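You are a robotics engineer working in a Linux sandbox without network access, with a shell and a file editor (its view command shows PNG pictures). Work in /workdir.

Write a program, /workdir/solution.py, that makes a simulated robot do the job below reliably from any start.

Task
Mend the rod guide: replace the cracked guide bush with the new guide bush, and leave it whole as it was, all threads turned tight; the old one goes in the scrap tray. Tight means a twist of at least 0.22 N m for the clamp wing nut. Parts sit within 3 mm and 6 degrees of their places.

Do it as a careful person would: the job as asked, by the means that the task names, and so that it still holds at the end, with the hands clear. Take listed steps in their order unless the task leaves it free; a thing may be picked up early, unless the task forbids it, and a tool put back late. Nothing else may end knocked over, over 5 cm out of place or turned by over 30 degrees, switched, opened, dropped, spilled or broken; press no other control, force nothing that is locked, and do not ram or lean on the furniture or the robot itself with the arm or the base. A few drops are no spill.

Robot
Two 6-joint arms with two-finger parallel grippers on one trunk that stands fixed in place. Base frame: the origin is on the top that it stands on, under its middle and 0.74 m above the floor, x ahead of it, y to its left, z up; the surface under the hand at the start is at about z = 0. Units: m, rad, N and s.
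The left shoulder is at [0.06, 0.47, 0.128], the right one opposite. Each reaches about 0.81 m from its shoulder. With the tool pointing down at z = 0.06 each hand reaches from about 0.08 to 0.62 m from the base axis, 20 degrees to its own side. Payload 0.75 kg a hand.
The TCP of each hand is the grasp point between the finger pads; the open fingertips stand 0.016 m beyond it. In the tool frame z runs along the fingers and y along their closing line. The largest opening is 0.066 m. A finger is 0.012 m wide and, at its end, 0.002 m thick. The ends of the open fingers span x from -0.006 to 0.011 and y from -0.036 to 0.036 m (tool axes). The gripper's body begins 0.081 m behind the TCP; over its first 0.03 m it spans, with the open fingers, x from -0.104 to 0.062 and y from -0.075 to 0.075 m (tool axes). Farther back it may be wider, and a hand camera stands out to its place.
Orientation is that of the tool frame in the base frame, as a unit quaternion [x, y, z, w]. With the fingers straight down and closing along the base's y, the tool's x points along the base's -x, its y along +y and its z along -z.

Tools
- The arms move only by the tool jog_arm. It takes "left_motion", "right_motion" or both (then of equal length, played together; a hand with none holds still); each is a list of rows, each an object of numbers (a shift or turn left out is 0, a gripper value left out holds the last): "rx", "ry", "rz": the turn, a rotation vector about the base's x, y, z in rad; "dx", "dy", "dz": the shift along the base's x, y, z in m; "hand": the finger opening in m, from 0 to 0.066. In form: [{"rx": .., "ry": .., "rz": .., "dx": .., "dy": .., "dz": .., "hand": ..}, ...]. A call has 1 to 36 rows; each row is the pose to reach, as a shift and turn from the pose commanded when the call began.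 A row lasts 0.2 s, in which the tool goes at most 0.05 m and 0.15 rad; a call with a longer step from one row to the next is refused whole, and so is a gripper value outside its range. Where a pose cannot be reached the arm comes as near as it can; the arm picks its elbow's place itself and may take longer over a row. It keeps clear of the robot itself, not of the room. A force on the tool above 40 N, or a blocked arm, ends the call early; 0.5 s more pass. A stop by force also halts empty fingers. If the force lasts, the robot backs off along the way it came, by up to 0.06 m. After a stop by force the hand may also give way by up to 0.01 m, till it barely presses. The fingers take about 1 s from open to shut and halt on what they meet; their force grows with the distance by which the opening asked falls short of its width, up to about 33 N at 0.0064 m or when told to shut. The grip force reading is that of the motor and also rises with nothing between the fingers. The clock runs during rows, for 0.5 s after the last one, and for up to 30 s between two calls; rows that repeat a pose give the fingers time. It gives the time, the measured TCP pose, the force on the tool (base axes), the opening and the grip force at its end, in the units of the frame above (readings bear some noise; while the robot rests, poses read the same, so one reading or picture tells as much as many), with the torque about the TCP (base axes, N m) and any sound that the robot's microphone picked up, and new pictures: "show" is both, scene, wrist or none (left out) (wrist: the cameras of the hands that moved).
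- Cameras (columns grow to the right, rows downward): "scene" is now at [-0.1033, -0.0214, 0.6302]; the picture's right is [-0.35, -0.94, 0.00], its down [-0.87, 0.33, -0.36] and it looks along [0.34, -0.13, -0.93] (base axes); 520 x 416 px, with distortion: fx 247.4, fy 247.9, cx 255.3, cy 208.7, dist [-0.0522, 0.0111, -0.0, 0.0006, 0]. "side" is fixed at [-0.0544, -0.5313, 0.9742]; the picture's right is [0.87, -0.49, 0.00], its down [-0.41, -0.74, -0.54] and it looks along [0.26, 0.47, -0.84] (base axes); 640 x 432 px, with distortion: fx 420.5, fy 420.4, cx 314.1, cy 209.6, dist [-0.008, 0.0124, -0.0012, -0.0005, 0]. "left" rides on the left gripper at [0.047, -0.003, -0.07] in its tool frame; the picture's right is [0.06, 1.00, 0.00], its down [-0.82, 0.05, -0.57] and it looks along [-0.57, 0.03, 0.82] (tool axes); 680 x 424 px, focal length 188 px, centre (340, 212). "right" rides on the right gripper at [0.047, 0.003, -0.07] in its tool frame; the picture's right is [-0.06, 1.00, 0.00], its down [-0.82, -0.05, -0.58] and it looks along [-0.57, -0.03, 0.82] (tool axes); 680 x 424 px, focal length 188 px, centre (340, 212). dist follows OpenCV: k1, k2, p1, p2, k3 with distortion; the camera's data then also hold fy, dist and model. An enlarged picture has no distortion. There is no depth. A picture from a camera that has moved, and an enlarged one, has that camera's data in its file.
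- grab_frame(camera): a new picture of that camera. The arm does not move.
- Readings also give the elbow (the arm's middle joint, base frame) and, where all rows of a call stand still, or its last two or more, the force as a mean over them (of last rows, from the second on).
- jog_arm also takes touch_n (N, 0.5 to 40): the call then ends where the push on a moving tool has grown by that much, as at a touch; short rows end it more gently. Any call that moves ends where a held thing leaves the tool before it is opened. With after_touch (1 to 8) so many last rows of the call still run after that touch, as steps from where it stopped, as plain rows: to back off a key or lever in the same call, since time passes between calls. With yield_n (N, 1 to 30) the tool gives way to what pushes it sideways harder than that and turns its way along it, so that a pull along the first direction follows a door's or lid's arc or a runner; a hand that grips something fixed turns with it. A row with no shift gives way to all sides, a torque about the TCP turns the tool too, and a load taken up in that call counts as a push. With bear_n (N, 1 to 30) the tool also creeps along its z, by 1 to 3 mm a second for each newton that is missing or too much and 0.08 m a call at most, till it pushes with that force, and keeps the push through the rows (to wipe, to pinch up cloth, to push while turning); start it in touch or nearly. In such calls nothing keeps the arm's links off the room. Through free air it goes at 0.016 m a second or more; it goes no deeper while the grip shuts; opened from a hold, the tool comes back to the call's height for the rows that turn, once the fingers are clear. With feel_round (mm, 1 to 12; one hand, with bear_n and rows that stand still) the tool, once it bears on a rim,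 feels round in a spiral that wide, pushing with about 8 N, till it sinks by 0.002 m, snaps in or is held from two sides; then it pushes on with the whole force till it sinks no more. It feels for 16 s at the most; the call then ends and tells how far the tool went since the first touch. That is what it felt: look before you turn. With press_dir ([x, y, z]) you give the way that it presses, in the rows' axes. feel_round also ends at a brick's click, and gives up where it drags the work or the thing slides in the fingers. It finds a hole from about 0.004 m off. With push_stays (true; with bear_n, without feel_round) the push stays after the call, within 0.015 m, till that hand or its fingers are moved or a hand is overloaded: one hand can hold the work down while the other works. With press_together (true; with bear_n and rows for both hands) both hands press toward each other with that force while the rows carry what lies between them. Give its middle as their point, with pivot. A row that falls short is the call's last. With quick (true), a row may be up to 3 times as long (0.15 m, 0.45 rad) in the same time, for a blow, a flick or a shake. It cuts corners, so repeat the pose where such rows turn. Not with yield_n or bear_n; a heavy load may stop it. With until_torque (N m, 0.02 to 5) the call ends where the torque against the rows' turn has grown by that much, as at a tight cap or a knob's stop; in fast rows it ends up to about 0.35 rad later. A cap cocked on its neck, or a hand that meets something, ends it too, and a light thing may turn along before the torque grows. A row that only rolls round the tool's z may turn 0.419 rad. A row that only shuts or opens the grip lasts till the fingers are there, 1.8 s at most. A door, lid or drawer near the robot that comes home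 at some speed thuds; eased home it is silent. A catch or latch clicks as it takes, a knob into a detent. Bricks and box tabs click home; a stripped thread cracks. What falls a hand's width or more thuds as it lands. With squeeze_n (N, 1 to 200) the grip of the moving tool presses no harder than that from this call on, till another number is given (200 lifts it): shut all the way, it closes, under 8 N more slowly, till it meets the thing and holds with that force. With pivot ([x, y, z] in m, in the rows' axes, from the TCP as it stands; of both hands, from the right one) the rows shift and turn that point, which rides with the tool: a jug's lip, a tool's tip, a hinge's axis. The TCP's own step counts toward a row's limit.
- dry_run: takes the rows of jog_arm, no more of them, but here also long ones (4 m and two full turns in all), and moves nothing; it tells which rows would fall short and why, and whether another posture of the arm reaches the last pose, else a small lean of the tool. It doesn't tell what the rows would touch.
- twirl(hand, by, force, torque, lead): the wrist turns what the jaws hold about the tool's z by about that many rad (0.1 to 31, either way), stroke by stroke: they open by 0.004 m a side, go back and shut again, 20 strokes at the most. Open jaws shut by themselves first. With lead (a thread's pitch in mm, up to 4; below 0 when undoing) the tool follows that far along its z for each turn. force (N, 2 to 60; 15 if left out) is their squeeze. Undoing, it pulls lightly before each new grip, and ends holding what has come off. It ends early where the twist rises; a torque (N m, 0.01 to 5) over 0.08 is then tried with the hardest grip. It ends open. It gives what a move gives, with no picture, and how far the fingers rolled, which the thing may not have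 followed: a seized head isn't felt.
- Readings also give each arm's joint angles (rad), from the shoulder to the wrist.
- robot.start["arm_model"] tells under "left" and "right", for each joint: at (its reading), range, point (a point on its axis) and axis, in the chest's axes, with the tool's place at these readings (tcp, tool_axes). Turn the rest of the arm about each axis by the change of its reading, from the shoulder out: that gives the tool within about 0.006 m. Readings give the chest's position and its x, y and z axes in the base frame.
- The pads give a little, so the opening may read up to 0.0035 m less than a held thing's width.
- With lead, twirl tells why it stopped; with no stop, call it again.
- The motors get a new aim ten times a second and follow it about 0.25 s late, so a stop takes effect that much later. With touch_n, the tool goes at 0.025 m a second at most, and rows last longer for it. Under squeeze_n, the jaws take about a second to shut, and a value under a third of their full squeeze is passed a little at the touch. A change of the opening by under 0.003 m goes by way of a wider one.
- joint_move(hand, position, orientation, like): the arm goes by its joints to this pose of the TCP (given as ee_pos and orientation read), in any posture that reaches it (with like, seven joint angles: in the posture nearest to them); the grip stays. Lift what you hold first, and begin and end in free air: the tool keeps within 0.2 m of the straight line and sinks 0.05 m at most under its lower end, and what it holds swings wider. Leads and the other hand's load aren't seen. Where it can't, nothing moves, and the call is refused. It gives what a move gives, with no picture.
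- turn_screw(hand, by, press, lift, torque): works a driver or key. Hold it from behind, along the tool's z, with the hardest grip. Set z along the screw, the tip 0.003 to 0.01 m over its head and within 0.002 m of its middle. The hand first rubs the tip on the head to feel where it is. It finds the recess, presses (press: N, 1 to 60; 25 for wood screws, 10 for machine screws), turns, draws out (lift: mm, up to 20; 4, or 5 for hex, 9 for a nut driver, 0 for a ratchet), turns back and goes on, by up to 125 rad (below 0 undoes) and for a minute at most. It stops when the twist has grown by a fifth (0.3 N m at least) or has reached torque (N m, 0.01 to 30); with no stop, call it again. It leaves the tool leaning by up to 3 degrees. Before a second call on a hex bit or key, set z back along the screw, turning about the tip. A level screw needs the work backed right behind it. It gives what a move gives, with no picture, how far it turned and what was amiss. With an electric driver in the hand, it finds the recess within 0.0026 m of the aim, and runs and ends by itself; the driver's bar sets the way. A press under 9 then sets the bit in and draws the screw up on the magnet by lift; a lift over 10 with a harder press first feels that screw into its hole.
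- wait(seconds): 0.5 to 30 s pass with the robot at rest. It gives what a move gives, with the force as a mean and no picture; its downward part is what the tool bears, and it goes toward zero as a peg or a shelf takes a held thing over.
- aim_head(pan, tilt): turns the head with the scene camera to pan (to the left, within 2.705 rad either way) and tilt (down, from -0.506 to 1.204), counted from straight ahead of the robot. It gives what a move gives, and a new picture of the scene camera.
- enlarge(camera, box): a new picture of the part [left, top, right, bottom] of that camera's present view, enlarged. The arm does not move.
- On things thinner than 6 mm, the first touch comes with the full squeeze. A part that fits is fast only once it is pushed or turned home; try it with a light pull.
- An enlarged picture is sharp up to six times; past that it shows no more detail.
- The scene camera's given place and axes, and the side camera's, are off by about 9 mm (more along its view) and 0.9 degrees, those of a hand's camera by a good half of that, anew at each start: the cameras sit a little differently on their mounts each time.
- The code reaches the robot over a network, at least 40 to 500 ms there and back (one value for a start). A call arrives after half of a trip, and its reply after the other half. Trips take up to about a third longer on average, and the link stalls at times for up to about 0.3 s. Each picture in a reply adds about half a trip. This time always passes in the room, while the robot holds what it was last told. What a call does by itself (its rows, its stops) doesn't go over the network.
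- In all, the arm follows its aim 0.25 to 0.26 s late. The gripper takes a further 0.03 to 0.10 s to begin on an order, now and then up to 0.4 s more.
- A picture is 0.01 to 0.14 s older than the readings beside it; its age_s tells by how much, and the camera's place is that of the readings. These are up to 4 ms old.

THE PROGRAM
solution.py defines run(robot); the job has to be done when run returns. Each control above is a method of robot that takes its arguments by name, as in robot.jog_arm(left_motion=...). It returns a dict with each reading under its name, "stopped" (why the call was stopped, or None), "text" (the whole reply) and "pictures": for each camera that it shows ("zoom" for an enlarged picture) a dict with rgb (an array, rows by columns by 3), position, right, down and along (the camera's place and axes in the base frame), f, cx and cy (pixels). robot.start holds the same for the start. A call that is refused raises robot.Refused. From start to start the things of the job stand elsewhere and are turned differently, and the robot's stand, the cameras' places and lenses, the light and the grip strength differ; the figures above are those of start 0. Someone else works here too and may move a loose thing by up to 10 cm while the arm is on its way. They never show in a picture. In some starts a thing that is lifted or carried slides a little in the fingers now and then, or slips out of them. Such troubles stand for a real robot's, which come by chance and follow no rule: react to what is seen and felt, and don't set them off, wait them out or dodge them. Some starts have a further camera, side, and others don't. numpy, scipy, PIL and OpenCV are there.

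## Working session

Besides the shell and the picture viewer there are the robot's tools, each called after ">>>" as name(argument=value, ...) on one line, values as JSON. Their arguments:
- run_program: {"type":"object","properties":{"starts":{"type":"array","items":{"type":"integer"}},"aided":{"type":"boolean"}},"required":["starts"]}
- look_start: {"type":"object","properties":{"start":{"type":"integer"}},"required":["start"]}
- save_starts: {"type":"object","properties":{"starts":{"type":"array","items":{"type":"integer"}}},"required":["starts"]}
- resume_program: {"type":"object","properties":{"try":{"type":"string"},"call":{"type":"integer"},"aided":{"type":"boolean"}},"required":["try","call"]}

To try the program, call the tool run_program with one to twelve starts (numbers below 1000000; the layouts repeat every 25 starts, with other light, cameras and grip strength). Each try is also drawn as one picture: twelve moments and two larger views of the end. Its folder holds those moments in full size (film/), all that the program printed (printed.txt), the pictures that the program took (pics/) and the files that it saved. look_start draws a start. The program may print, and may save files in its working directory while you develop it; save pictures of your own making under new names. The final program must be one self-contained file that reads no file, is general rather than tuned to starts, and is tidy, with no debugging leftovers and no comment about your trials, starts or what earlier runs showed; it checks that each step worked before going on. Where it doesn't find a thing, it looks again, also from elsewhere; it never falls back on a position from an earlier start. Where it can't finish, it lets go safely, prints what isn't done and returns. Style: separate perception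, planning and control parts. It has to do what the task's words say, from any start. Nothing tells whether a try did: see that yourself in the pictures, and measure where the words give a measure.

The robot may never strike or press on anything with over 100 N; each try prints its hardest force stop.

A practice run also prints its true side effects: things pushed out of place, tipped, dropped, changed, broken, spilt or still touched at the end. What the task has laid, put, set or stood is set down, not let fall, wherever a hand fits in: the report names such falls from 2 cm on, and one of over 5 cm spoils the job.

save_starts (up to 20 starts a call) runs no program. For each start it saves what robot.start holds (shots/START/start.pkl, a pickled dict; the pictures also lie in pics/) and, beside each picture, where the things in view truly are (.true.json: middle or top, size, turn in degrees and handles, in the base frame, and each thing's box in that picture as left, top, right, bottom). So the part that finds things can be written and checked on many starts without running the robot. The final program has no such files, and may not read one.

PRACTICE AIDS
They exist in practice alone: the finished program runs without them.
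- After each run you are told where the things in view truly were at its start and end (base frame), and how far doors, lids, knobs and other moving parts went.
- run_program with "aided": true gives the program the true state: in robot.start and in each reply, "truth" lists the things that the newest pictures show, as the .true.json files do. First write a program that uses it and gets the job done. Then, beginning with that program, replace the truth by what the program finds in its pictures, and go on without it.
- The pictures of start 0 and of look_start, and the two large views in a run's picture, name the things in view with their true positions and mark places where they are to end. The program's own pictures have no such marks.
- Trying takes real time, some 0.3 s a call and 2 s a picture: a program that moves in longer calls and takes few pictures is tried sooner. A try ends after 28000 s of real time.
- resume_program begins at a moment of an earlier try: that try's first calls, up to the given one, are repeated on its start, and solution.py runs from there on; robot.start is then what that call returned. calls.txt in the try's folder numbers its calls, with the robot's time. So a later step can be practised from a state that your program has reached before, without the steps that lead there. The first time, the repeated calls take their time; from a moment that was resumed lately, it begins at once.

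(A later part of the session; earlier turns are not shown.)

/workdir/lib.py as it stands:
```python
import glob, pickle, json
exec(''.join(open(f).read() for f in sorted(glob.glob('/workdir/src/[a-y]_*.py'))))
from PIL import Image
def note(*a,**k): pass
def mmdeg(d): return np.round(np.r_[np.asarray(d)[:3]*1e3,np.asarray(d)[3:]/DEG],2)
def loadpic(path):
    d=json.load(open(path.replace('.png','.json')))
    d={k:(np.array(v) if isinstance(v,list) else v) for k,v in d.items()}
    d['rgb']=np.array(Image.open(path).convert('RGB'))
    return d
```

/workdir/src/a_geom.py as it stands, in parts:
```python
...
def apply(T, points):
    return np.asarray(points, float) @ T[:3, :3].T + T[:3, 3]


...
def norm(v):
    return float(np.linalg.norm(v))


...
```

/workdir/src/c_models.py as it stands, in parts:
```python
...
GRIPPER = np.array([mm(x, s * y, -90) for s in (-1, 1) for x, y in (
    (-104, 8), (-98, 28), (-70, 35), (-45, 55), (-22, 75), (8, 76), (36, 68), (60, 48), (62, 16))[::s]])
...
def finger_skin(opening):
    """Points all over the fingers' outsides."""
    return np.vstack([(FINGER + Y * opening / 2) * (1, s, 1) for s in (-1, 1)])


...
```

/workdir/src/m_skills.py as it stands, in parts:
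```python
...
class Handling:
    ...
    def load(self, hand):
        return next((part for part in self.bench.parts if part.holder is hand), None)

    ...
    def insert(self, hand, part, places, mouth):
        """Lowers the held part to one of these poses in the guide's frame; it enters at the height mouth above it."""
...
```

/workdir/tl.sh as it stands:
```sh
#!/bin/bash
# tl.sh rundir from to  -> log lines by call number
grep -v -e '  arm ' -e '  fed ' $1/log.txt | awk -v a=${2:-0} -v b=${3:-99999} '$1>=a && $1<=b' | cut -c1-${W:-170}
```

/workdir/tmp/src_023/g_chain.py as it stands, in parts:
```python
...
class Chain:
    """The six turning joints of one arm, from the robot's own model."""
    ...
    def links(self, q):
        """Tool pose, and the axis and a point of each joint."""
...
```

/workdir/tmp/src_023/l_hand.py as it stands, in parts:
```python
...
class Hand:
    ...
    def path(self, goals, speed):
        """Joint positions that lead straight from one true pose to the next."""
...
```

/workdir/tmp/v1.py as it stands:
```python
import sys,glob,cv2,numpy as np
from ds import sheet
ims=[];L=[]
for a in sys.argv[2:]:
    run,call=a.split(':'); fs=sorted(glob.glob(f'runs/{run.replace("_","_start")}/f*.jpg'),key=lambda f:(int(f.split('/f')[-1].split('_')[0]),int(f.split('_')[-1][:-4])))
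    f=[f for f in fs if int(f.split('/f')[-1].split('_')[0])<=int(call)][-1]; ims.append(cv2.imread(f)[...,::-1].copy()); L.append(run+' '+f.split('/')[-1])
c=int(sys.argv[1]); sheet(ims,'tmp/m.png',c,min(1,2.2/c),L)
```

>>> run_program(starts=[150,153,156,159], aided=true)

```text
start 150: the program ran to its end; ended at 1823 s after 667 calls; force stops 0; side effects: none; picture: runs/026_start150/film.png
truly, at the start (base frame, m): rod guide middle [0.198, -0.034, 0.038], turned -55.0 degrees; new guide bush middle [0.216, 0.152, 0.027], turned 9.0 degrees; shift rod middle [0.208, -0.048, 0.042], turned -55.0 degrees; bush clamp middle [0.176, -0.001, 0.051], turned -55.0 degrees; clamp wing nut middle [0.141, -0.026, 0.071], turned -55.0 degrees; clamp wing nut middle [0.21, 0.023, 0.071], turned -55.0 degrees; cracked guide bush middle [0.176, -0.001, 0.042], turned -55.0 degrees; scrap tray top [0.11, -0.29, 0.004], turned -127.0 degrees; blue work t-shirt middle [0.404, 0.557, 0.048], its own corners (two of the hem, then the upper outer ends) [[0.42, 0.581, 0.071], [0.314, 0.531, 0.005], [0.39, 0.574, 0.005], [0.468, 0.439, 0.005]], the middle of its top edge [0.419, 0.511, 0.01], 13% lying open; wash basket middle [0.398, 0.55, 0.02], turned -90.0 degrees; folded work t-shirt middle [0.387, -0.594, 0.029], turned -89.0 degrees; folded work t-shirt middle [0.404, -0.589, 0.009], turned -91.0 degrees; rod guide leaflet middle [0.492, -0.126, 0.133], turned -77.0 degrees; scrap tray middle [0.11, -0.29, 0.015], turned -127.0 degrees; first cream parts board middle [0.131, 0.247, 0.013], turned -91.0 degrees
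truly, at the end (base frame, m): rod guide middle [0.198, -0.034, 0.038], turned -55.0 degrees; new guide bush middle [0.216, 0.152, 0.027], turned 9.0 degrees; shift rod middle [0.208, -0.048, 0.042], turned -55.0 degrees; bush clamp middle [0.176, -0.001, 0.051], turned -55.0 degrees; clamp wing nut middle [0.177, -0.003, 0.071], turned 62.0 degrees; clamp wing nut middle [0.21, 0.023, 0.071], turned -55.0 degrees; cracked guide bush middle [0.176, -0.001, 0.042], turned -55.0 degrees; scrap tray top [0.11, -0.29, 0.004], turned -127.0 degrees; scrap tray middle [0.11, -0.29, 0.015], turned -127.0 degrees; first cream parts board middle [0.131, 0.247, 0.013], turned -91.0 degrees; blue work t-shirt middle [0.404, 0.557, 0.048], its own corners (two of the hem, then the upper outer ends) [[0.42, 0.581, 0.071], [0.314, 0.531, 0.005], [0.39, 0.574, 0.005], [0.468, 0.439, 0.005]], the middle of its top edge [0.419, 0.511, 0.01], 13% lying open; wash basket middle [0.398, 0.55, 0.02], turned -90.0 degrees; folded work t-shirt middle [0.387, -0.594, 0.029], turned -89.0 degrees; rod guide leaflet middle [0.492, -0.126, 0.133], turned -77.0 degrees; folded work t-shirt middle [0.404, -0.589, 0.009], turned -91.0 degrees
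gave up: the wing nut is not to be found

start 153: the program ran to its end; ended at 1492 s after 624 calls; force stops 0; side effects: none; picture: runs/026_start153/film.png
truly, at the start (base frame, m): rod guide middle [0.235, -0.029, 0.038], turned -104.0 degrees; new guide bush middle [0.224, 0.143, 0.027], turned 4.0 degrees; shift rod middle [0.231, -0.045, 0.042], turned -104.0 degrees; bush clamp middle [0.244, 0.01, 0.051], turned -104.0 degrees; clamp wing nut middle [0.204, 0.02, 0.071], turned -104.0 degrees; clamp wing nut middle [0.285, 0.0, 0.071], turned -104.0 degrees; cracked guide bush middle [0.244, 0.01, 0.042], turned -104.0 degrees; scrap tray top [0.06, -0.289, 0.004], turned -108.0 degrees; folded work t-shirt middle [0.387, -0.594, 0.029], turned -89.0 degrees; folded work t-shirt middle [0.404, -0.589, 0.009], turned -91.0 degrees; rod guide leaflet middle [0.502, -0.104, 0.133], turned -93.0 degrees; first cream parts board middle [0.226, 0.238, 0.013], turned -81.0 degrees; scrap tray middle [0.06, -0.289, 0.015], turned -108.0 degrees
truly, at the end (base frame, m): rod guide middle [0.235, -0.029, 0.038], turned -104.0 degrees; new guide bush middle [0.224, 0.141, 0.027], turned 4.0 degrees; shift rod middle [0.231, -0.045, 0.042], turned -103.0 degrees; bush clamp middle [0.244, 0.01, 0.051], turned -104.0 degrees; clamp wing nut middle [0.13, 0.055, 0.012], turned 90.0 degrees; clamp wing nut middle [0.285, 0.0, 0.071], turned -104.0 degrees; cracked guide bush middle [0.244, 0.01, 0.042], turned -104.0 degrees; scrap tray top [0.06, -0.289, 0.004], turned -108.0 degrees; first cream parts board middle [0.226, 0.238, 0.013], turned -81.0 degrees; blue work t-shirt middle [0.404, 0.557, 0.048], its own corners (two of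 the hem, then the upper outer ends) [[0.42, 0.581, 0.071], [0.314, 0.531, 0.005], [0.39, 0.574, 0.005], [0.468, 0.439, 0.005]], the middle of its top edge [0.419, 0.511, 0.01], 13% lying open; scrap tray middle [0.06, -0.289, 0.015], turned -108.0 degrees; wash basket middle [0.398, 0.55, 0.02], turned -90.0 degrees; rod guide leaflet middle [0.502, -0.104, 0.133], turned -93.0 degrees
done

start 156: the program ran to its end; ended at 969 s after 397 calls; force stops 1, the hardest at 51 N; side effects: guide nut0 is still touched; picture: runs/026_start156/film.png
truly, at the start (base frame, m): rod guide middle [0.197, -0.031, 0.038], turned -122.0 degrees; new guide bush middle [0.243, 0.125, 0.022], turned -17.0 degrees; shift rod middle [0.189, -0.045, 0.042], turned -122.0 degrees; bush clamp middle [0.218, 0.003, 0.051], turned -122.0 degrees; clamp wing nut middle [0.183, 0.026, 0.071], turned -122.0 degrees; clamp wing nut middle [0.254, -0.019, 0.071], turned -122.0 degrees; cracked guide bush middle [0.218, 0.003, 0.042], turned -122.0 degrees; scrap tray top [0.151, -0.292, 0.004], turned -84.0 degrees; rod guide leaflet middle [0.441, 0.031, 0.133], turned -96.0 degrees; folded work t-shirt middle [0.387, -0.594, 0.029], turned -89.0 degrees; folded work t-shirt middle [0.404, -0.589, 0.009], turned -91.0 degrees; scrap tray middle [0.151, -0.292, 0.015], turned -84.0 degrees; first cream parts board middle [0.126, 0.241, 0.013], turned -92.0 degrees
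truly, at the end (base frame, m): rod guide middle [0.197, -0.031, 0.038], turned -122.0 degrees; new guide bush middle [0.243, 0.125, 0.022], turned -17.0 degrees; shift rod middle [0.189, -0.045, 0.042], turned -122.0 degrees; bush clamp middle [0.218, 0.003, 0.051], turned -122.0 degrees; clamp wing nut middle [0.034, -0.198, 0.021], turned -172.0 degrees; clamp wing nut middle [0.254, -0.019, 0.071], turned -122.0 degrees; cracked guide bush middle [0.218, 0.003, 0.042], turned -122.0 degrees; scrap tray top [0.151, -0.294, 0.004], turned -85.0 degrees; scrap tray middle [0.151, -0.294, 0.015], turned -85.0 degrees; first cream parts board middle [0.126, 0.241, 0.013], turned -92.0 degrees; blue work t-shirt middle [0.404, 0.557, 0.048], its own corners (two of the hem, then the upper outer ends) [[0.42, 0.581, 0.071], [0.314, 0.531, 0.005], [0.39, 0.574, 0.005], [0.468, 0.44, 0.005]], the middle of its top edge [0.419, 0.512, 0.01], 13% lying open; wash basket middle [0.398, 0.55, 0.02], turned -90.0 degrees; rod guide leaflet middle [0.46, 0.027, 0.133], turned -92.0 degrees
gave up: the right arm was stopped (out of reach)
While standing clear: the right arm was stopped (out of reach).
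While standing clear: the right arm was stopped (out of reach).
While standing clear: the right arm was stopped (out of reach).

start 159: the program ran to its end; ended at 1761 s after 744 calls; force stops 0; side effects: none; picture: runs/026_start159/film.png
truly, at the start (base frame, m): rod guide middle [0.197, -0.01, 0.038], turned -134.0 degrees; new guide bush middle [0.227, 0.206, 0.027], turned 28.0 degrees; shift rod middle [0.185, -0.022, 0.042], turned -134.0 degrees; bush clamp middle [0.225, 0.019, 0.051], turned -134.0 degrees; clamp wing nut middle [0.195, 0.048, 0.071], turned -134.0 degrees; clamp wing nut middle [0.255, -0.011, 0.071], turned -134.0 degrees; cracked guide bush middle [0.225, 0.019, 0.042], turned -134.0 degrees; scrap tray top [0.086, -0.23, 0.004], turned -93.0 degrees; rod guide leaflet middle [0.467, 0.096, 0.133], turned -94.0 degrees; scrap tray middle [0.086, -0.23, 0.015], turned -93.0 degrees; first cream parts board middle [0.191, 0.273, 0.013], turned -87.0 degrees; folded work t-shirt middle [0.387, -0.544, 0.029], turned -89.0 degrees; folded work t-shirt middle [0.404, -0.539, 0.009], turned -91.0 degrees
truly, at the end (base frame, m): rod guide middle [0.197, -0.01, 0.038], turned -134.0 degrees; new guide bush middle [0.227, 0.206, 0.027], turned 28.0 degrees; shift rod middle [0.186, -0.022, 0.042], turned -134.0 degrees; bush clamp middle [0.225, 0.019, 0.051], turned -134.0 degrees; clamp wing nut middle [0.269, -0.109, 0.012], turned -120.0 degrees; clamp wing nut middle [0.255, -0.011, 0.071], turned -134.0 degrees; cracked guide bush middle [0.225, 0.019, 0.042], turned -134.0 degrees; scrap tray top [0.086, -0.23, 0.004], turned -93.0 degrees; first cream parts board middle [0.191, 0.273, 0.013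], turned -87.0 degrees; scrap tray middle [0.086, -0.23, 0.015], turned -93.0 degrees; rod guide leaflet middle [0.496, 0.095, 0.133], turned -88.0 degrees; blue work t-shirt middle [0.404, 0.607, 0.048], its own corners (two of the hem, then the upper outer ends) [[0.42, 0.631, 0.071], [0.314, 0.581, 0.005], [0.39, 0.624, 0.005], [0.468, 0.489, 0.005]], the middle of its top edge [0.419, 0.561, 0.01], 13% lying open; wash basket middle [0.398, 0.6, 0.02], turned -90.0 degrees; folded work t-shirt middle [0.404, -0.539, 0.009], turned -91.0 degrees
done
```

```bash
cd /workdir && python3 tmp/h3.py 026 nut
```

```text
## runs/026_start150 668
80:grip 
86:DROP wing nut True 105:c0.2(114,2) 157:c0.0(114,2) 172:c0.07(114,2) 174:c0.04(114,2) 188:c0.06(114,2) 188:!the wing nut is not to be found(114,2) 206:c0.07(114,2) 232:c0.16(114,2) 233:!the left arm was stopped (out of reach)(114,2) 251:c0.11(114,2) 277:c0.16(114,2) 279:c0.03(114,2) 281:c0.14(114,2) 307:c0.06(114,2) 333:c0.08(114,2) 333:!the wing nut is not to be found(114,2) 351:c0.08(114,2) 353:c0.11(114,2) 380:c0.15(114,2) 382:c0.06(114,2) 408:c0.0(114,2) 434:c0.1(114,2) 436:c0.06(114,2) 436:!the wing nut is not to be found(114,2) 454:c0.06(114,2) 456:c0.11(114,2) 470:!the right arm was stopped (out of reach)(114,2) 488:c0.09(114,2) 514:c0.17(114,2) 540:c0.0(114,2) 564:!the wing nut is not to be found(114,2) 582:c0.09(114,2) 608:c0.17(114,2) 610:c0.05(114,2) 636:c0.0(114,2) 662:c0.14(114,2) 662:!the wing nut is not to be found(114,2) 662:GAVE UP the wing nut is not to be found
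## runs/026_start153 625
82:grip 
88:DROP wing nut False 107:c0.48(9,87) 122:grip12 125:tip0.95 140:c0.68(12,0) 146:grip 149:RECOVERED nut aside 61 calls 46 cpu 
152:DROP wing nut False 171:c0.05(8,119) 173:c0.29(8,119) 191:c0.49(8,119) 209:grip11 212:tip0.92 227:c0.63(12,0) 236:grip 239:RECOVERED nut aside 87 calls 78 cpu 
242:DROP wing nut False 261:c0.51(9,90) 276:grip12 279:tip0.91 293:c0.69(12,0) 303:grip 306:RECOVERED nut aside 64 calls 49 cpu 
309:DROP wing nut True 328:c0.0(10,86) 330:c0.0(10,86) 360:c0.0(10,86) 374:c0.11(10,86) 376:c0.19(10,86) 378:c0.0(10,86) 392:c0.45(10,86) 408:grip12 411:tip0.92 426:c0.66(12,0) 439:grip39 453:c0.72(12,0) 461:grip 464:RECOVERED nut over 155 calls 185 cpu 
467:DROP wing nut False 477:c0.51(17,159) 490:!the wing nut is not where it was(17,159) 509:c0.15(17,159) 527:c0.13(17,159) 542:c0.64(17,159) 557:grip17 560:tip3.2 574:c0.56(9,90) 586:grip12 589:tip0.94 603:c0.71(12,0) 610:grip 613:RECOVERED nut aside 146 calls 143 cpu
## runs/026_start156 398
83:grip 
89:DROP wing nut True 107:c0.1(8,119) 109:c0.08(8,119) 150:c0.1(8,119) 165:c0.08(8,119) 167:c0.11(8,119) 180:c0.39(8,119) 199:!the right arm was stopped (stopped in row 1 (right hand): the(8,119) 222:grip12 225:tip0.96 240:c0.71(12,0) 247:grip 250:RECOVERED nut over 161 calls 196 cpu 
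253:DROP wing nut False 262:c0.5(9,90) 274:grip12 277:tip0.94 292:c0.73(12,0) 298:grip 301:RECOVERED nut aside 48 calls 21 cpu 
304:DROP wing nut False 322:c0.38(9,90) 339:grip18 339:!the wing nut was not gripped(8,120) 348:c0.55(8,119) 368:grip13 371:tip0.91 375:!the right arm was stopped (out of reach)(22,40) 378:!the right arm was stopped (out of reach)(22,40) 381:!the right arm was stopped (out of reach)(22,40) 384:!the right arm was stopped (out of reach)(21,40) 387:!the right arm was stopped (out of reach)(21,40) 390:!the right arm was stopped (out of reach)(21,40) 390:GAVE UP the right arm was stopped (out of reach) 393:tip0.93
## runs/026_start159 745
79:grip 
85:DROP wing nut True 104:c0.22(17,144) 158:c0.07(17,144) 160:c0.14(17,144) 187:c0.13(17,144) 194:c0.1(17,144) 194:!the wing nut is not to be found(17,144) 212:c0.15(17,144) 237:c0.44(17,144) 239:!the wing nut is not where it was(17,144) 257:c0.01(17,144) 283:c0.2(17,144) 297:c0.07(17,144) 324:c0.08(17,144) 338:c0.57(17,144) 349:grip17 366:tip3.32 380:c0.49(8,119) 394:grip12 397:tip0.92 411:c0.7(12,0) 417:grip 420:RECOVERED nut over 335 calls 523 cpu 
423:DROP wing nut True 434:c0.68(12,0) 441:grip 444:RECOVERED nut over 21 calls 14 cpu 
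447:DROP wing nut False 465:c0.5(10,86) 478:grip12 481:tip0.93 494:c0.67(12,0) 501:grip 504:RECOVERED nut aside 57 calls 44 cpu 
507:DROP wing nut False 525:c0.45(9,90) 539:grip12 542:tip0.92 543:!the right arm was stopped (stopped in row 9 (right hand): the(9,90) 561:c0.51(9,90) 575:grip12 578:tip0.93 579:!the right arm was stopped (stopped in row 9 (right hand): the(9,90) 597:c0.5(9,90) 613:grip12 616:tip0.94 629:c0.71(12,0) 635:grip 638:RECOVERED nut aside 131 calls 108 cpu 
641:DROP wing nut False 659:c0.52(9,90) 673:grip12 676:tip0.96 677:!the right arm was stopped (stopped in row 8 (right hand): the(9,90) 695:c0.54(9,90) 709:grip12 712:tip0.94 725:c0.74(12,0) 731:grip 734:RECOVERED nut aside 93 calls 77 cpu
```

```bash
cd /workdir && grep -h STOP runs/026_start*/log.txt | cut -c1-520 | awk '!s[substr($0,5,60)]++'; W=150 ./tl.sh runs/026_start159 539 543; W=150 ./tl.sh runs/026_start156 368 376; grep -h " place " runs/026_start156/log.txt runs/026_start153/log.txt | cut -c1-120
```

```text
233 STOP None ['left_gripper_force: 0.0', "left hand out of reach, approached as far as the arm can: row 15 (row 15: the arm would meet the robot's body; short by 0.02 m and 0.07 rad)", 'right_width: 0.066', 'right_gripper_force: 0.1']
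470 STOP None ['left_gripper_force: 0.0', 'right_width: 0.066', 'right_gripper_force: 0.1', "right hand out of reach, approached as far as the arm can: row 16 (row 16: the arm would meet the robot's body; short by 0.012 m and 0.035 rad)"]
199 STOP stopped in row 1 (right hand): the force on the tool passed its limit at 51 N (the readings are from after the stop); the commanded pose is now the measured one ['right_width: 0.0448', 'right_gripper_force: 0.0', 'stops so far: 1, the hardest at 51 N', 'stopped in row 1 (right hand): the force on the tool passed its limit at 51 N (the readings are from after the stop); the commanded pose is now the measured one']
375 STOP None ['right_width: 0.0119', 'right_gripper_force: 25.4', "right hand out of reach, approached as far as the arm can: row 2 (row 2: the arm would meet the robot's body; short by 0.003 m and 0.0 rad)", 'stops so far: 1, the hardest at 51 N']
378 STOP None ['right_width: 0.0119', 'right_gripper_force: 24.9', "right hand out of reach, approached as far as the arm can: row 1 (row 1: the arm would meet the robot's body; short by 0.016 m and 0.017 rad)", 'stops so far: 1, the hardest at 51 N']
381 STOP None ['right_width: 0.0119', 'right_gripper_force: 25.1', "right hand out of reach, approached as far as the arm can: row 1 (row 1: the arm would meet the robot's body; short by 0.017 m and 0.017 rad)", 'stops so far: 1, the hardest at 51 N']
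384 STOP None ['right_width: 0.0119', 'right_gripper_force: 24.6', "right hand out of reach, approached as far as the arm can: row 1 (row 1: the arm would meet the robot's body; short by 0.015 m and 0.017 rad)", 'stops so far: 1, the hardest at 51 N']
387 STOP None ['right_width: 0.0119', 'right_gripper_force: 25.0', "right hand out of reach, approached as far as the arm can: row 1 (row 1: the arm would meet the robot's body; short by 0.016 m and 0.017 rad)", 'stops so far: 1, the hardest at 51 N']
393 STOP None ['right_width: 0.0119', 'right_gripper_force: 25.3', "right hand out of reach, approached as far as the arm can: row 1 (row 1: the arm would meet the robot's body; short by 0.016 m and 0.017 rad)", 'stops so far: 1, the hardest at 51 N']
397 STOP None ['right_width: 0.0119', 'right_gripper_force: 25.2', "right hand out of reach, approached as far as the arm can: row 1 (row 1: the arm would meet the robot's body; short by 0.014 m and 0.017 rad)", 'stops so far: 1, the hardest at 51 N']
543 STOP stopped in row 9 (right hand): the held thing left the tool; the commanded pose is now the measured one ['left_gripper_force: 0.0', 'right_width: 0.0002', 'right_gripper_force: 25.3', 'stopped in row 9 (right hand): the held thing left the tool; the commanded pose is now the measured one']
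677 STOP stopped in row 8 (right hand): the held thing left the tool; the commanded pose is now the measured one ['left_gripper_force: 0.1', 'right_width: 0.0', 'right_gripper_force: 25.3', 'stopped in row 8 (right hand): the held thing left the tool; the commanded pose is now the measured one']
539 seize wing nut False ([-0.3, -1.9, 0.5], [0.05, 0.01, 0.08], 0.0118, 32.7)
540 go right [0.05 0.58 0.96 0.17 -0.04 0.24]
541 go right [0.99 1.24 0.97 0.25 -0.17 0.2]
541 feed -1.0 -0.0 ([3.4, 3.3, 0.4], [-0.09, 0.09, 0.02], 0.0118, 33.1)
542 measure wing nut 0.73 148 [0.15 3.03 0.97 -0.92 -1.01 -6.4]
542 held wing nut [0.05 4.11 0.2 -0.66 -0.89 -6.27] 11.8
542 rest True 0.92 [-0.05 0.63 0.77 0.01]
542 place 0.26 [225.67 -167.36 5.58 36.43 -19.83 -62.9] [-0 -0.77 -0.64]
543 STOP stopped in row 9 (right hand): the held thing left the tool; the commanded pose is now the measured one ['left_gripper_force: 0.0', 'right_wi
543 TROUBLE the right arm was stopped (stopped in row 9 (right hand): the held thing left the tool; the commanded pose is now the measured one)
368 seize wing nut False ([0.3, 2.2, 5.4], [0.05, 0.02, -0.02], 0.0131, 25.2)
369 go right [-0.37 -1.8 -3.3 -0.5 0.05 -0.07]
370 go right [0.23 -0.84 -4.27 -0.26 0.08 0.14]
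370 feed 4.3 -0.0 ([1.6, 4.7, -1.7], [-0.12, 0.13, -0.05], 0.0119, 24.6)
371 measure wing nut 0.78 156 [0.9 -7.85 0.65 -0.28 0.7 9.15]
371 held wing nut [-0.35 -6.06 -0.52 -0.72 0.53 8.92] 11.9
371 rest True 0.91 [-0.14 -0.64 0.76 0.01]
371 place 0.38 [45.09 -187.16 5.78 6.61 58.86 -158.53] [0 0.77 -0.64]
373 go right [4.32 -1.14 -3.12 -0.57 -0.37 -0.45]
373 sight 0.0 0 [0 0 0 0 0 0]
374 measure wing nut 0.81 158 [-0.9 -1.15 -0.05 -1.2 0.43 1.44]
374 held wing nut [-1.06 -7.34 -0.55 -1.95 0.88 10.36] 11.9
375 STOP None ['right_width: 0.0119', 'right_gripper_force: 25.4', "right hand out of reach, approached as far as the arm can: row 2 (row 2: the arm w
375 TROUBLE the right arm was stopped (out of reach)
67 place 0.2 [261 -183 0 0 0 30] [0.01 -0 -1]
86 place 0.21 [123 60 0 0 0 30] [-0.01 0 -1]
225 place 0.42 [286.5 -237.92 6.04 7.37 -53.31 -122.17] [-0 -0.77 -0.64]
250 place 0.2 [261 -180 0 -0 -0 -150] [0.02 0.01 -1]
277 place 0.38 [267.24 -183.85 5.38 -37.63 -14.57 71.48] [-0 -0.77 -0.64]
301 place 0.19 [261 -183 0 0 0 60] [0.01 0 -1]
371 place 0.38 [45.09 -187.16 5.78 6.61 58.86 -158.53] [0 0.77 -0.64]
393 place 0.41 [292.02 -284.09 5.92 -31.94 -41.88 125.58] [0 0.77 -0.64]
62 place 0.12 [141 51 0 0 0 90] [0.01 0 -1]
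85 place 0.12 [141 54 0 0 0 90] [0 -0 -1]
125 place 0.22 [133.6 -168.42 5.46 24.9 33.03 77.34] [-0 -0.77 -0.64]
149 place 0.13 [138 57 0 0 0 90] [0.03 0.01 -1]
212 place 0.3 [131.18 -161.13 5.76 -11.98 52.8 -139.36] [-0 0.77 -0.64]
239 place 0.12 [141 51 0 -0 -0 -90] [0.02 0 -1]
279 place 0.22 [136.39 -168.02 5.61 -33.48 29.12 -93.33] [-0 -0.77 -0.64]
306 place 0.12 [141 51 0 -0 -0 -90] [0.04 -0 -1]
411 place 0.93 [52.85 65.86 5.72 24.29 -35.99 -66.86] [0 -0.77 -0.64]
442 place 0.23 [269.99 -201.2 2.15 -0.62 -0.98 -120.4] [0.26 0 -0.97]
464 place 0.13 [138 57 0 -0 -0 -90] [0.02 0.02 -1]
560 place 0.22 [131.91 -169.07 17.76 -98.96 93.91 -40.42] [0 -0.77 -0.64]
589 place 0.22 [136.41 -168.44 5.58 -36.44 26.07 -97.66] [-0 -0.77 -0.64]
613 place 0.12 [141 51 0 -0 -0 -90] [0.03 -0 -1]
```

```bash
cd /workdir && W=130 ./tl.sh runs/026_start150 86 106 | grep -v " go "; python3 tmp/v1.py 3 026_150:93 026_150:94 026_150:95 026_150:105 026_153:318 026_153:328 026_156:98 026_159:94 026_159:104
```

```text
86 DROP wing nut True
86 TROUBLE dropped on purpose
91 sight 0.79 295 [0.53 0.67 -1.59 0.25 0.03 0.21]
92 sight 0.86 422 [0.23 -0.8 0.1 0.09 -0.07 -0.1]
93 search wing nut 0.5 [132.87 0.19 18.4 46.8 108.2 -39.65]
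94 search wing nut 0.15 [106.24 -6.68 29.65 -15.4 99.01 39.07]
95 search wing nut 0.28 [149.82 -43.03 72.41 -28.28 -74.87 -57.51]
96 search wing nut 0.21 [207.74 -33.57 32.33 -20.03 -10.79 122.34]
97 search wing nut 0.2 [206.6 60.46 23.34 127.41 -25.98 -48.85]
98 search wing nut 0.14 [126.79 -31.77 46.29 -86.2 50.35 -36.56]
99 search wing nut 0.07 [227.07 -39.37 10.12 31.99 18.69 -47.26]
100 search wing nut 0.27 [247.57 -108.37 20.34 -43.84 65.78 9.33]
101 search wing nut 0.2 [206.45 120.69 26.68 -42.91 -55.6 -71.04]
102 search wing nut 0.19 [282.8 -92.12 26 -32.63 -122.02 -46.88]
103 search wing nut 0.07 [125.62 100.28 29.84 -112.52 34.17 -75.29]
104 sight 0.83 391 [-0.07 0.81 0.56 0.13 -0.01 0.07]
105 confirm wing nut 0.5 [0 0 0.18 0.18 0.2 0.18 0.03] [140.48 12.97 23.22 52.65 115.77 -34.23]
```

View /workdir/tmp/m.png

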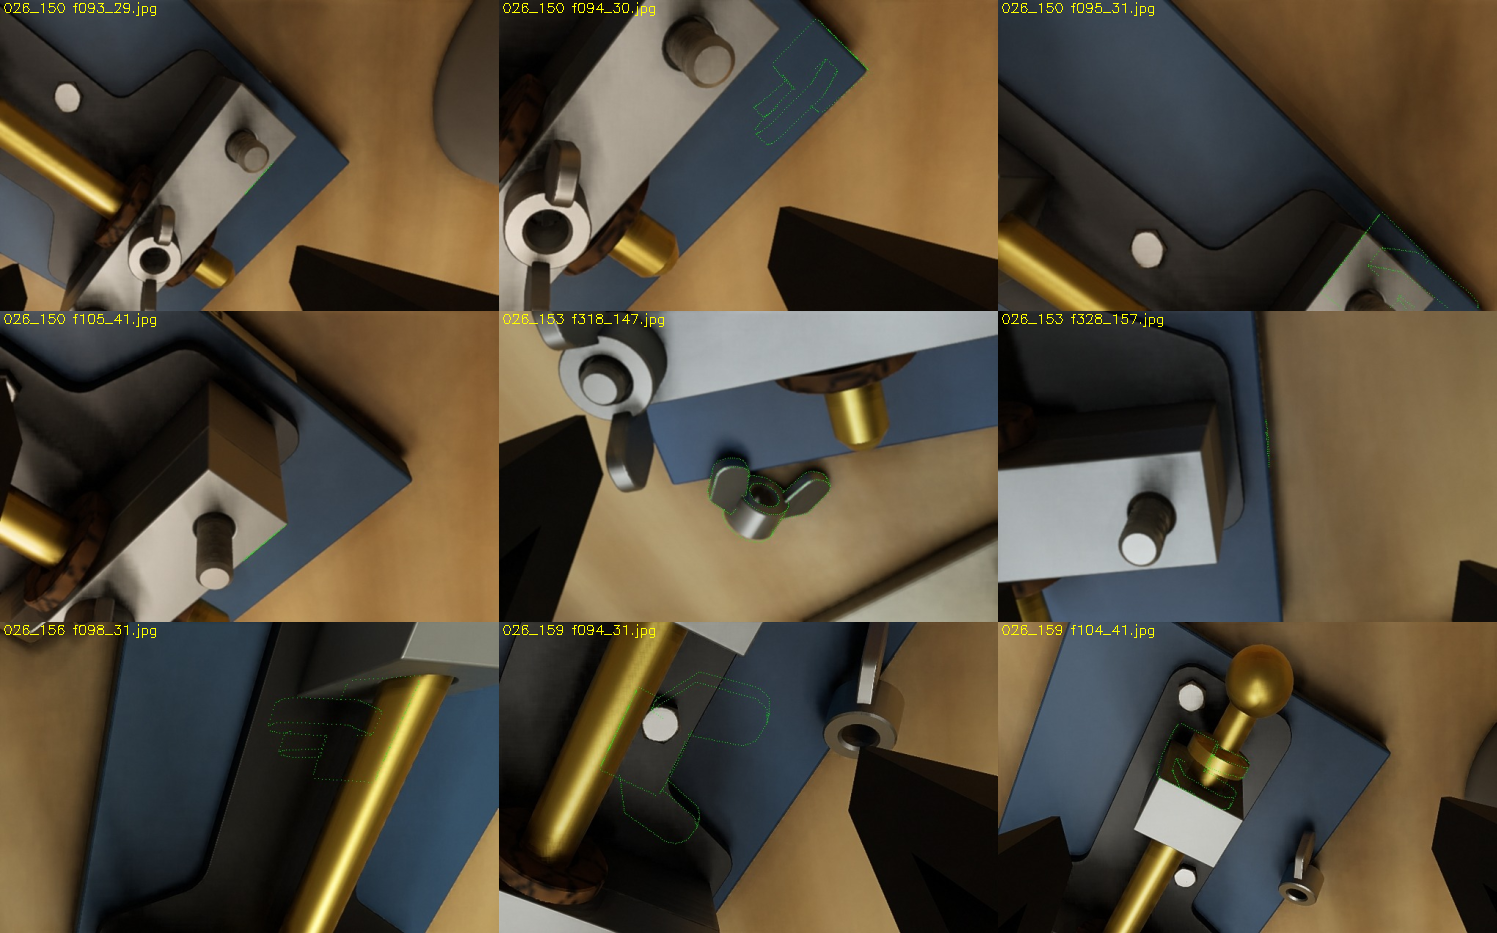

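```bash
cd /workdir && W=140 ./tl.sh runs/026_start156 189 199 | grep -v -e sight; for r in runs/026_start*; do grep -A7 "seize wing nut False" $r/log.txt | grep -m99 held | cut -c1-70; done; for r in runs/026_start*; do awk '/seize wing nut False/{f=1} f&&/ held /{print; f=0}' $r/log.txt | cut -c1-80; done; cat > tmp/p2.py <<'EOF'
import sys; sys.path.insert(0,'/workdir')
from lib import *
np.set_printoptions(linewidth=200,suppress=True,precision=3)
for run in sorted(glob.glob('runs/02[36]_*')):
    L=pickle.load(open(run+'/log.pkl','rb')); last=None
    for i,(n,k,r) in enumerate(L):
        if "robot's body" in r.get('text','') or 'itself' in r.get('text',''):
            side='left' if 'left_motion' in k else 'right'; c=Chain(L[0][2],side); q=np.array(r[side+'_joint angles'])[c.used]; T,ax,p=c.links(q)
            if last is not None and norm(q-last)<.1: continue
            last=q
            pts=np.vstack([p[2]+(p[4]-p[2])*t for t in np.linspace(0,1,6)]+[p[4]+(T[:3,3]-p[4])*.3]); hull=apply(T,np.vstack([GRIPPER,finger_skin(.04)]))
            d=lambda h:np.hypot(h[:,0]+np.maximum(0.4*h[:,2]-0.035,0),h[:,1])
            print(run[5:],i,side[0],'q',np.round(q,1),'wrist',p[4],'tcp',T[:3,3],'arm-pole',round(d(pts).min(),3),'hull-pole',round(d(hull).min(),3),'hull-sh',round(np.linalg.norm(hull-c.shoulder,axis=1).min(),2))
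EOF
python3 tmp/p2.py
```

```text
189 go right [0.64 -0.58 0.21 -0.07 0.02 -0.08]
189 feed 0.6 -0.0 ([-3.0, -2.2, -0.2], [-0.01, -0.02, -0.09], 0.0548, 0.1)
191 measure wing nut 0.88 91 [0.48 -4.21 1.81 -0.24 0.45 2.13]
192 go right [2.2 0.62 6.05 0.95 -0.31 0.12]
193 go right [2.45 0.29 5.75 0.69 -0.04 -0.45]
194 go right [2.45 0.28 5.75 0.7 -0.08 -0.35]
195 go right [2.48 0.33 5.71 0.66 0.06 -0.47]
196 go right [2.55 0.46 5.79 0.75 0.01 -0.46]
197 go right [2.54 0.38 5.83 0.55 0.23 -0.69]
198 go right [2.55 0.43 5.66 0.63 0.25 -0.67]
199 STOP stopped in row 1 (right hand): the force on the tool passed its limit at 51 N (the readings are from after the stop); the commanded
199 TROUBLE the right arm was stopped (stopped in row 1 (right hand): the force on the tool passed its limit at 51 N (the readings are from 
125 held wing nut [0.43 3.28 -0.03 -2.2 1.67 -1.37] 11.8
212 held wing nut [-0.41 4.52 -0.17 -0.87 0.64 0.75] 11.4
279 held wing nut [0.73 0.94 0.04 0.65 -0.03 -0.19] 11.7
411 held wing nut [0.48 1.07 -0.32 0.61 -0.88 3.68] 11.6
442 held wing nut [0.16 -0.43 2.03 0.2 -0.85 -0.4] 39.0
560 held wing nut [-1.04 -0.24 -0.69 -0.47 -1.44 -0.59] 16.7
589 held wing nut [-0.4 -1.15 0.13 1.1 -1.96 -6.95] 11.7
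225 held wing nut [-0.74 1.47 0.04 3.94 0.82 0.1] 11.7
277 held wing nut [1.35 -2.72 0.19 2.52 0.47 3.83] 11.5
371 held wing nut [-0.35 -6.06 -0.52 -0.72 0.53 8.92] 11.9
397 held wing nut [-0.07 -3.9 0.2 0.88 0.45 1.88] 11.7
481 held wing nut [0.18 0.85 -0.01 -0.08 -1.71 -3.43] 11.7
542 held wing nut [0.05 4.11 0.2 -0.66 -0.89 -6.27] 11.8
578 held wing nut [-0.2 2.28 -0.17 1.57 -0.03 -0.99] 11.7
616 held wing nut [1.12 6.23 -0.38 2.79 -0.53 6.56] 11.7
676 held wing nut [0.67 0.11 0.3 -3.25 -0.41 17.54] 11.8
712 held wing nut [1.11 0.29 -0.11 0.32 -2.36 0.1] 11.6
125 held wing nut [0.43 3.28 -0.03 -2.2 1.67 -1.37] 11.8
212 held wing nut [-0.41 4.52 -0.17 -0.87 0.64 0.75] 11.4
279 held wing nut [0.73 0.94 0.04 0.65 -0.03 -0.19] 11.7
411 held wing nut [0.48 1.07 -0.32 0.61 -0.88 3.68] 11.6
442 held wing nut [0.16 -0.43 2.03 0.2 -0.85 -0.4] 39.0
560 held wing nut [-1.04 -0.24 -0.69 -0.47 -1.44 -0.59] 16.7
589 held wing nut [-0.4 -1.15 0.13 1.1 -1.96 -6.95] 11.7
225 held wing nut [-0.74 1.47 0.04 3.94 0.82 0.1] 11.7
277 held wing nut [1.35 -2.72 0.19 2.52 0.47 3.83] 11.5
371 held wing nut [-0.35 -6.06 -0.52 -0.72 0.53 8.92] 11.9
366 held wing nut [0 0.06 1.33 -0.65 -0.25 -0.09] 17.2
397 held wing nut [-0.07 -3.9 0.2 0.88 0.45 1.88] 11.7
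481 held wing nut [0.18 0.85 -0.01 -0.08 -1.71 -3.43] 11.7
542 held wing nut [0.05 4.11 0.2 -0.66 -0.89 -6.27] 11.8
578 held wing nut [-0.2 2.28 -0.17 1.57 -0.03 -0.99] 11.7
616 held wing nut [1.12 6.23 -0.38 2.79 -0.53 6.56] 11.7
676 held wing nut [0.67 0.11 0.3 -3.25 -0.41 17.54] 11.8
712 held wing nut [1.11 0.29 -0.11 0.32 -2.36 0.1] 11.6
023_start100 812 r q [ 1.6  0.4  1.8 -0.4  1.5 -0.9] wrist [ 0.058 -0.056  0.185] tcp [ 0.139 -0.152  0.03 ] arm-pole 0.112 hull-pole 0.07 hull-sh 0.28
023_start103 950 r q [ 0.3 -0.1  2.7  1.   1.7  1.5] wrist [ 0.246 -0.42   0.181] tcp [ 0.105 -0.284  0.145] arm-pole 0.447 hull-pole 0.289 hull-sh 0.07
023_start103 956 r q [ 0.2 -0.1  2.7  1.   1.7  1.6] wrist [ 0.247 -0.437  0.188] tcp [ 0.119 -0.288  0.149] arm-pole 0.462 hull-pole 0.302 hull-sh 0.07
023_start104 233 r q [1.5 0.9 0.9 0.2 1.8 1.6] wrist [0.101 0.09  0.221] tcp [0.066 0.009 0.041] arm-pole 0.139 hull-pole 0.045 hull-sh 0.43
023_start104 284 l q [1.5 0.2 2.  0.4 0.6 0.8] wrist [0.1   0.112 0.229] tcp [0.071 0.033 0.048] arm-pole 0.154 hull-pole 0.044 hull-sh 0.33
026_start150 233 l q [ 1.9  0.1  1.6 -0.   1.3  1.3] wrist [-0.055  0.091  0.358] tcp [-0.056  0.076  0.158] arm-pole 0.092 hull-pole 0.015 hull-sh 0.34
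026_start150 470 r q [ 1.7  0.1  1.8 -0.   1.3  0.1] wrist [ 0.006 -0.096  0.332] tcp [ 0.009 -0.105  0.133] arm-pole 0.127 hull-pole 0.028 hull-sh 0.33
026_start156 375 r q [ 1.7  0.6  1.7  0.1  1.7 -1.5] wrist [ 0.022 -0.028  0.153] tcp [ 0.024 -0.177  0.02 ] arm-pole 0.056 hull-pole 0.06 hull-sh 0.28
```

```bash
cd /workdir && W=110 ./tl.sh runs/026_start159 597 616 | grep -v -e sight -e grasps; W=110 ./tl.sh runs/026_start153 196 212 | grep -v -e sight -e grasps; python3 tmp/v1.py 3 026_159:602 026_159:610 026_159:616 026_153:205 026_153:212 026_156:371
```

```text
597 confirm wing nut 0.52 [0.48 0.48 0.48 0.48 0.49 0.48 0.5] [287.35 -186.47 9.62 84.15 -42.39 -52.2]
598 go right [0.04 -0.95 0.58 -0.25 0.19 -0.02]
599 measure wing nut 0.69 276 [0.08 -1.89 0.77 0.54 -0.36 -5.21]
600 go right [0.23 0.78 0.6 0.07 -0.39 0.16]
601 go right [0.59 0.31 -1.55 -0.15 -0.29 0.08]
602 go right [-0.05 -0.54 -0.58 -0.12 -0.17 0.16]
603 go right [0.33 -0.7 -0.84 -0.06 -0.15 0.16]
604 go right [-0.53 -2.31 -1.38 -0.29 -0.05 0.05]
605 go right [1.25 0.63 -0.96 0.09 -0.22 0.08]
606 go right [0.49 -1 -0.81 -0.07 -0.12 -0.06]
606 feed -0.7 -0.0 ([1.0, 1.1, -1.5], [0.0, 0.05, 0.04], 0.0277, 0.0)
608 measure wing nut 0.8 250 [-0.76 -2.79 0.52 -0.56 -1.09 -0.13]
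609 trim [0.45 -1.12 1.79 0.27 -0.53 0.66]
610 trim [1.42 -0.28 2.13 0.5 -0.76 0.33]
611 go right [-0.97 -1.07 -0.09 -0.12 -0 0.05]
612 trim [-0.58 -0.64 -0.04 0.02 -0.1 0.03]
613 seize wing nut False ([0.5, -0.9, -0.1], [-0.13, 0.06, -0.02], 0.0117, 32.9)
614 go right [1.17 0.88 0.51 0.22 -0.31 0.18]
615 go right [-0.2 0.26 0.46 0.14 0.04 -0.11]
615 feed -0.5 -0.0 ([-2.4, -2.7, -1.1], [0.07, -0.11, -0.06], 0.0117, 33.3)
616 measure wing nut 0.75 157 [1.16 6.29 -0.38 3.06 -0.47 6.57]
616 held wing nut [1.12 6.23 -0.38 2.79 -0.53 6.56] 11.7
616 rest True 0.94 [0.01 0.68 0.73 0.01]
616 place 0.26 [245.14 -153.15 5.93 33.02 -33.92 -85.92] [0 0.77 -0.64]
196 go right [2.2 0.89 6.22 0.63 0.24 -0.34]
197 go right [1.32 0.37 5.76 0.6 0.29 -0.23]
198 go right [-0.11 2.42 7.36 0.95 0.36 0.08]
199 go right [1.28 0.2 4.52 0.54 0.34 -0.41]
200 go right [-0.4 -0.22 5.73 0.37 0.1 -0.04]
201 go right [0.42 1.55 5.04 0.48 0.17 -0.29]
201 feed 3.9 -0.0 ([-0.1, 5.7, 0.5], [-0.08, 0.04, 0.01], 0.0281, 0.1)
203 measure wing nut 0.71 293 [-0.04 0.45 -0.06 0.69 0.05 0.64]
204 trim [-0.29 -1.35 -3.75 0.46 0.33 -0.16]
205 go right [0.03 1.24 4.11 0.43 0 -0.27]
206 go right [0.38 -2.52 -1.28 -0.49 0.08 -0.08]
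207 trim [-0.02 -1.44 -0.75 -0.22 0.19 0.01]
208 trim [-0.06 -0.5 0.95 0.01 0.16 -0.02]
209 seize wing nut False ([0.1, -3.5, 0.2], [-0.08, -0.08, 0.05], 0.0114, 25.0)
210 go right [-0.37 -0.44 1.59 0.15 0.21 -0.11]
211 go right [-0.01 -0 -1 0.19 0.09 -0.26]
211 feed 1.0 -0.0 ([-0.6, 4.8, -0.3], [-0.1, -0.01, -0.04], 0.0114, 24.9)
212 measure wing nut 0.77 227 [-0.91 -0.91 -0.4 -0.72 0.69 0.71]
212 held wing nut [-0.41 4.52 -0.17 -0.87 0.64 0.75] 11.4
212 rest True 0.92 [-0.04 -0.65 0.76 0.01]
212 place 0.3 [131.18 -161.13 5.76 -11.98 52.8 -139.36] [-0 0.77 -0.64]
```

View /workdir/tmp/m.png

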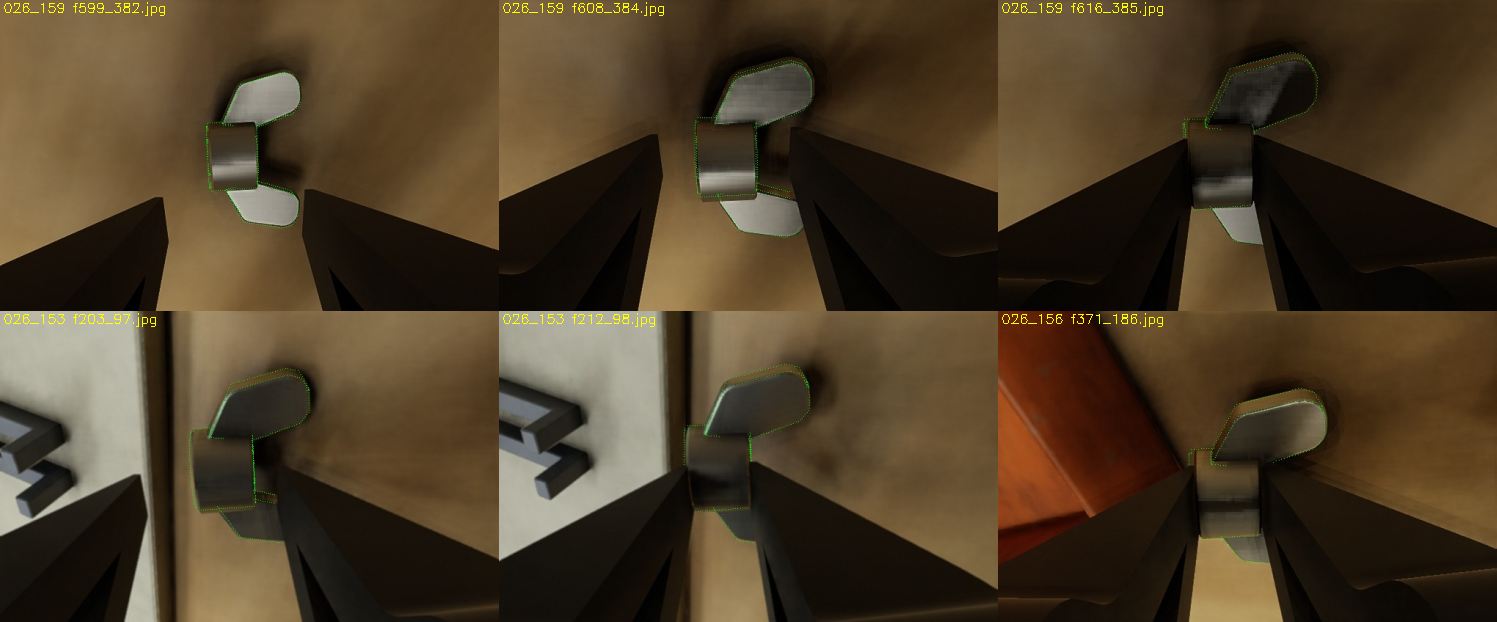

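```bash
cd /workdir && cat ds.py | head -60; cat lib.py
```

```text
from lib import *
import zlib,os,functools
np.set_printoptions(linewidth=200,suppress=True,precision=2)
WORD={'NUT':'nut','CLAMP':'bush clamp','BUSH':'new guide','OLD_BUSH':'cracked','TRAY':'tray','ROD':'shift','BASE':'rod guide'}
@functools.cache
def picfiles(run):
    L=pickle.load(open(f'runs/{run}/log.pkl','rb')); files=[f for f in sorted(glob.glob(f'runs/{run}/pics/*.png')) if not os.path.basename(f).startswith('000_')]
    out={}; k=0
    for i,(n,a,r) in enumerate(L[1:],1):
        for c in r.get('pictures',{}): assert files[k].endswith(c+'.png'); out[i]=files[k]; k+=1
    return out
def records(pattern):
    out=[]
    for f in sorted(glob.glob(f'runs/{pattern}/fits.pkl')):
        run=f.split('/')[1]; F=picfiles(run)
        out+=[dict(r,run=run,file=F[r['call']],kind=r['state'][r['index']][1],id=f"{run[:3]}_{run[9:]}:{r['call']}") for r in pickle.load(open(f,'rb'))]
    return out
def restore(r):
    v=View(loadpic(r['file'])); v.camera=r['camera'].copy(); v.blocked=np.unpackbits(np.frombuffer(zlib.decompress(r['blocked']),np.uint8))[:v.blocked.size].reshape(v.blocked.shape)
    b=Bench()
    for p,(name,kind,T,built,h,lost) in zip(b.parts,r['state']):
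        p.holder,p.T,p.as_built,p.lost=(None,None,False,False) if T is None else (Table,T,built,lost)
    return v,b,b.parts[r['index']]
def trues(r):
    """true middles (in the program's frame) and tilts of things of the record's kind"""
    tr=r['truth'] or []; g=[t for t in tr if t['name']=='rod guide']; G=r['state'][0][2]
    if not g or G is None: g=[t for t in start_truth(r['run']) if t['name']=='rod guide']
    F=np.eye(4) if G is None else G@inv(flat_pose(*g[0]['centre'][:2],0,g[0]['yaw']*DEG))
    return [(apply(F,t['centre']),t['tilt']) for t in tr if WORD[r['kind']] in t['name'] and 'tilt' in t]
@functools.cache
def start_truth(run): return pickle.load(open(f'runs/{run}/log.pkl','rb'))[0][2]['truth']
def overlay(v,body,T,others=Body(),col=(0,255,0),im=None):
    im=v.rgb.copy() if im is None else im; C=inv(v.camera)@T; ol=Outline(v,body,C,[Placed(others,inv(T))],3.0)
    if len(ol.points):
        for x,y in np.round(ol.at(C)[0]).astype(int): im[max(y,0):y+2,max(x,0):x+2]=col
    return im
def sheet(ims,out,cols=3,scale=.8,labels=None):
    ims=[cv2.resize(cv2.copyMakeBorder(i,0,max(0,424-i.shape[0]),0,max(0,680-i.shape[1]),0)[:424,:680],None,fx=scale,fy=scale,interpolation=cv2.INTER_AREA) for i in ims]
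    for i,l in zip(ims,labels or []): cv2.putText(i,str(l),(3,12),0,.45,(255,255,0),1)
    ims+=[ims[0]*0]*(-len(ims)%cols)
    cv2.imwrite(out,np.vstack([np.hstack(ims[i:i+cols]) for i in range(0,len(ims),cols)])[...,::-1])
import glob, pickle, json
exec(''.join(open(f).read() for f in sorted(glob.glob('/workdir/src/[a-y]_*.py'))))
from PIL import Image
def note(*a,**k): pass
def mmdeg(d): return np.round(np.r_[np.asarray(d)[:3]*1e3,np.asarray(d)[3:]/DEG],2)
def loadpic(path):
    d=json.load(open(path.replace('.png','.json')))
    d={k:(np.array(v) if isinstance(v,list) else v) for k,v in d.items()}
    d['rgb']=np.array(Image.open(path).convert('RGB'))
    return d
```

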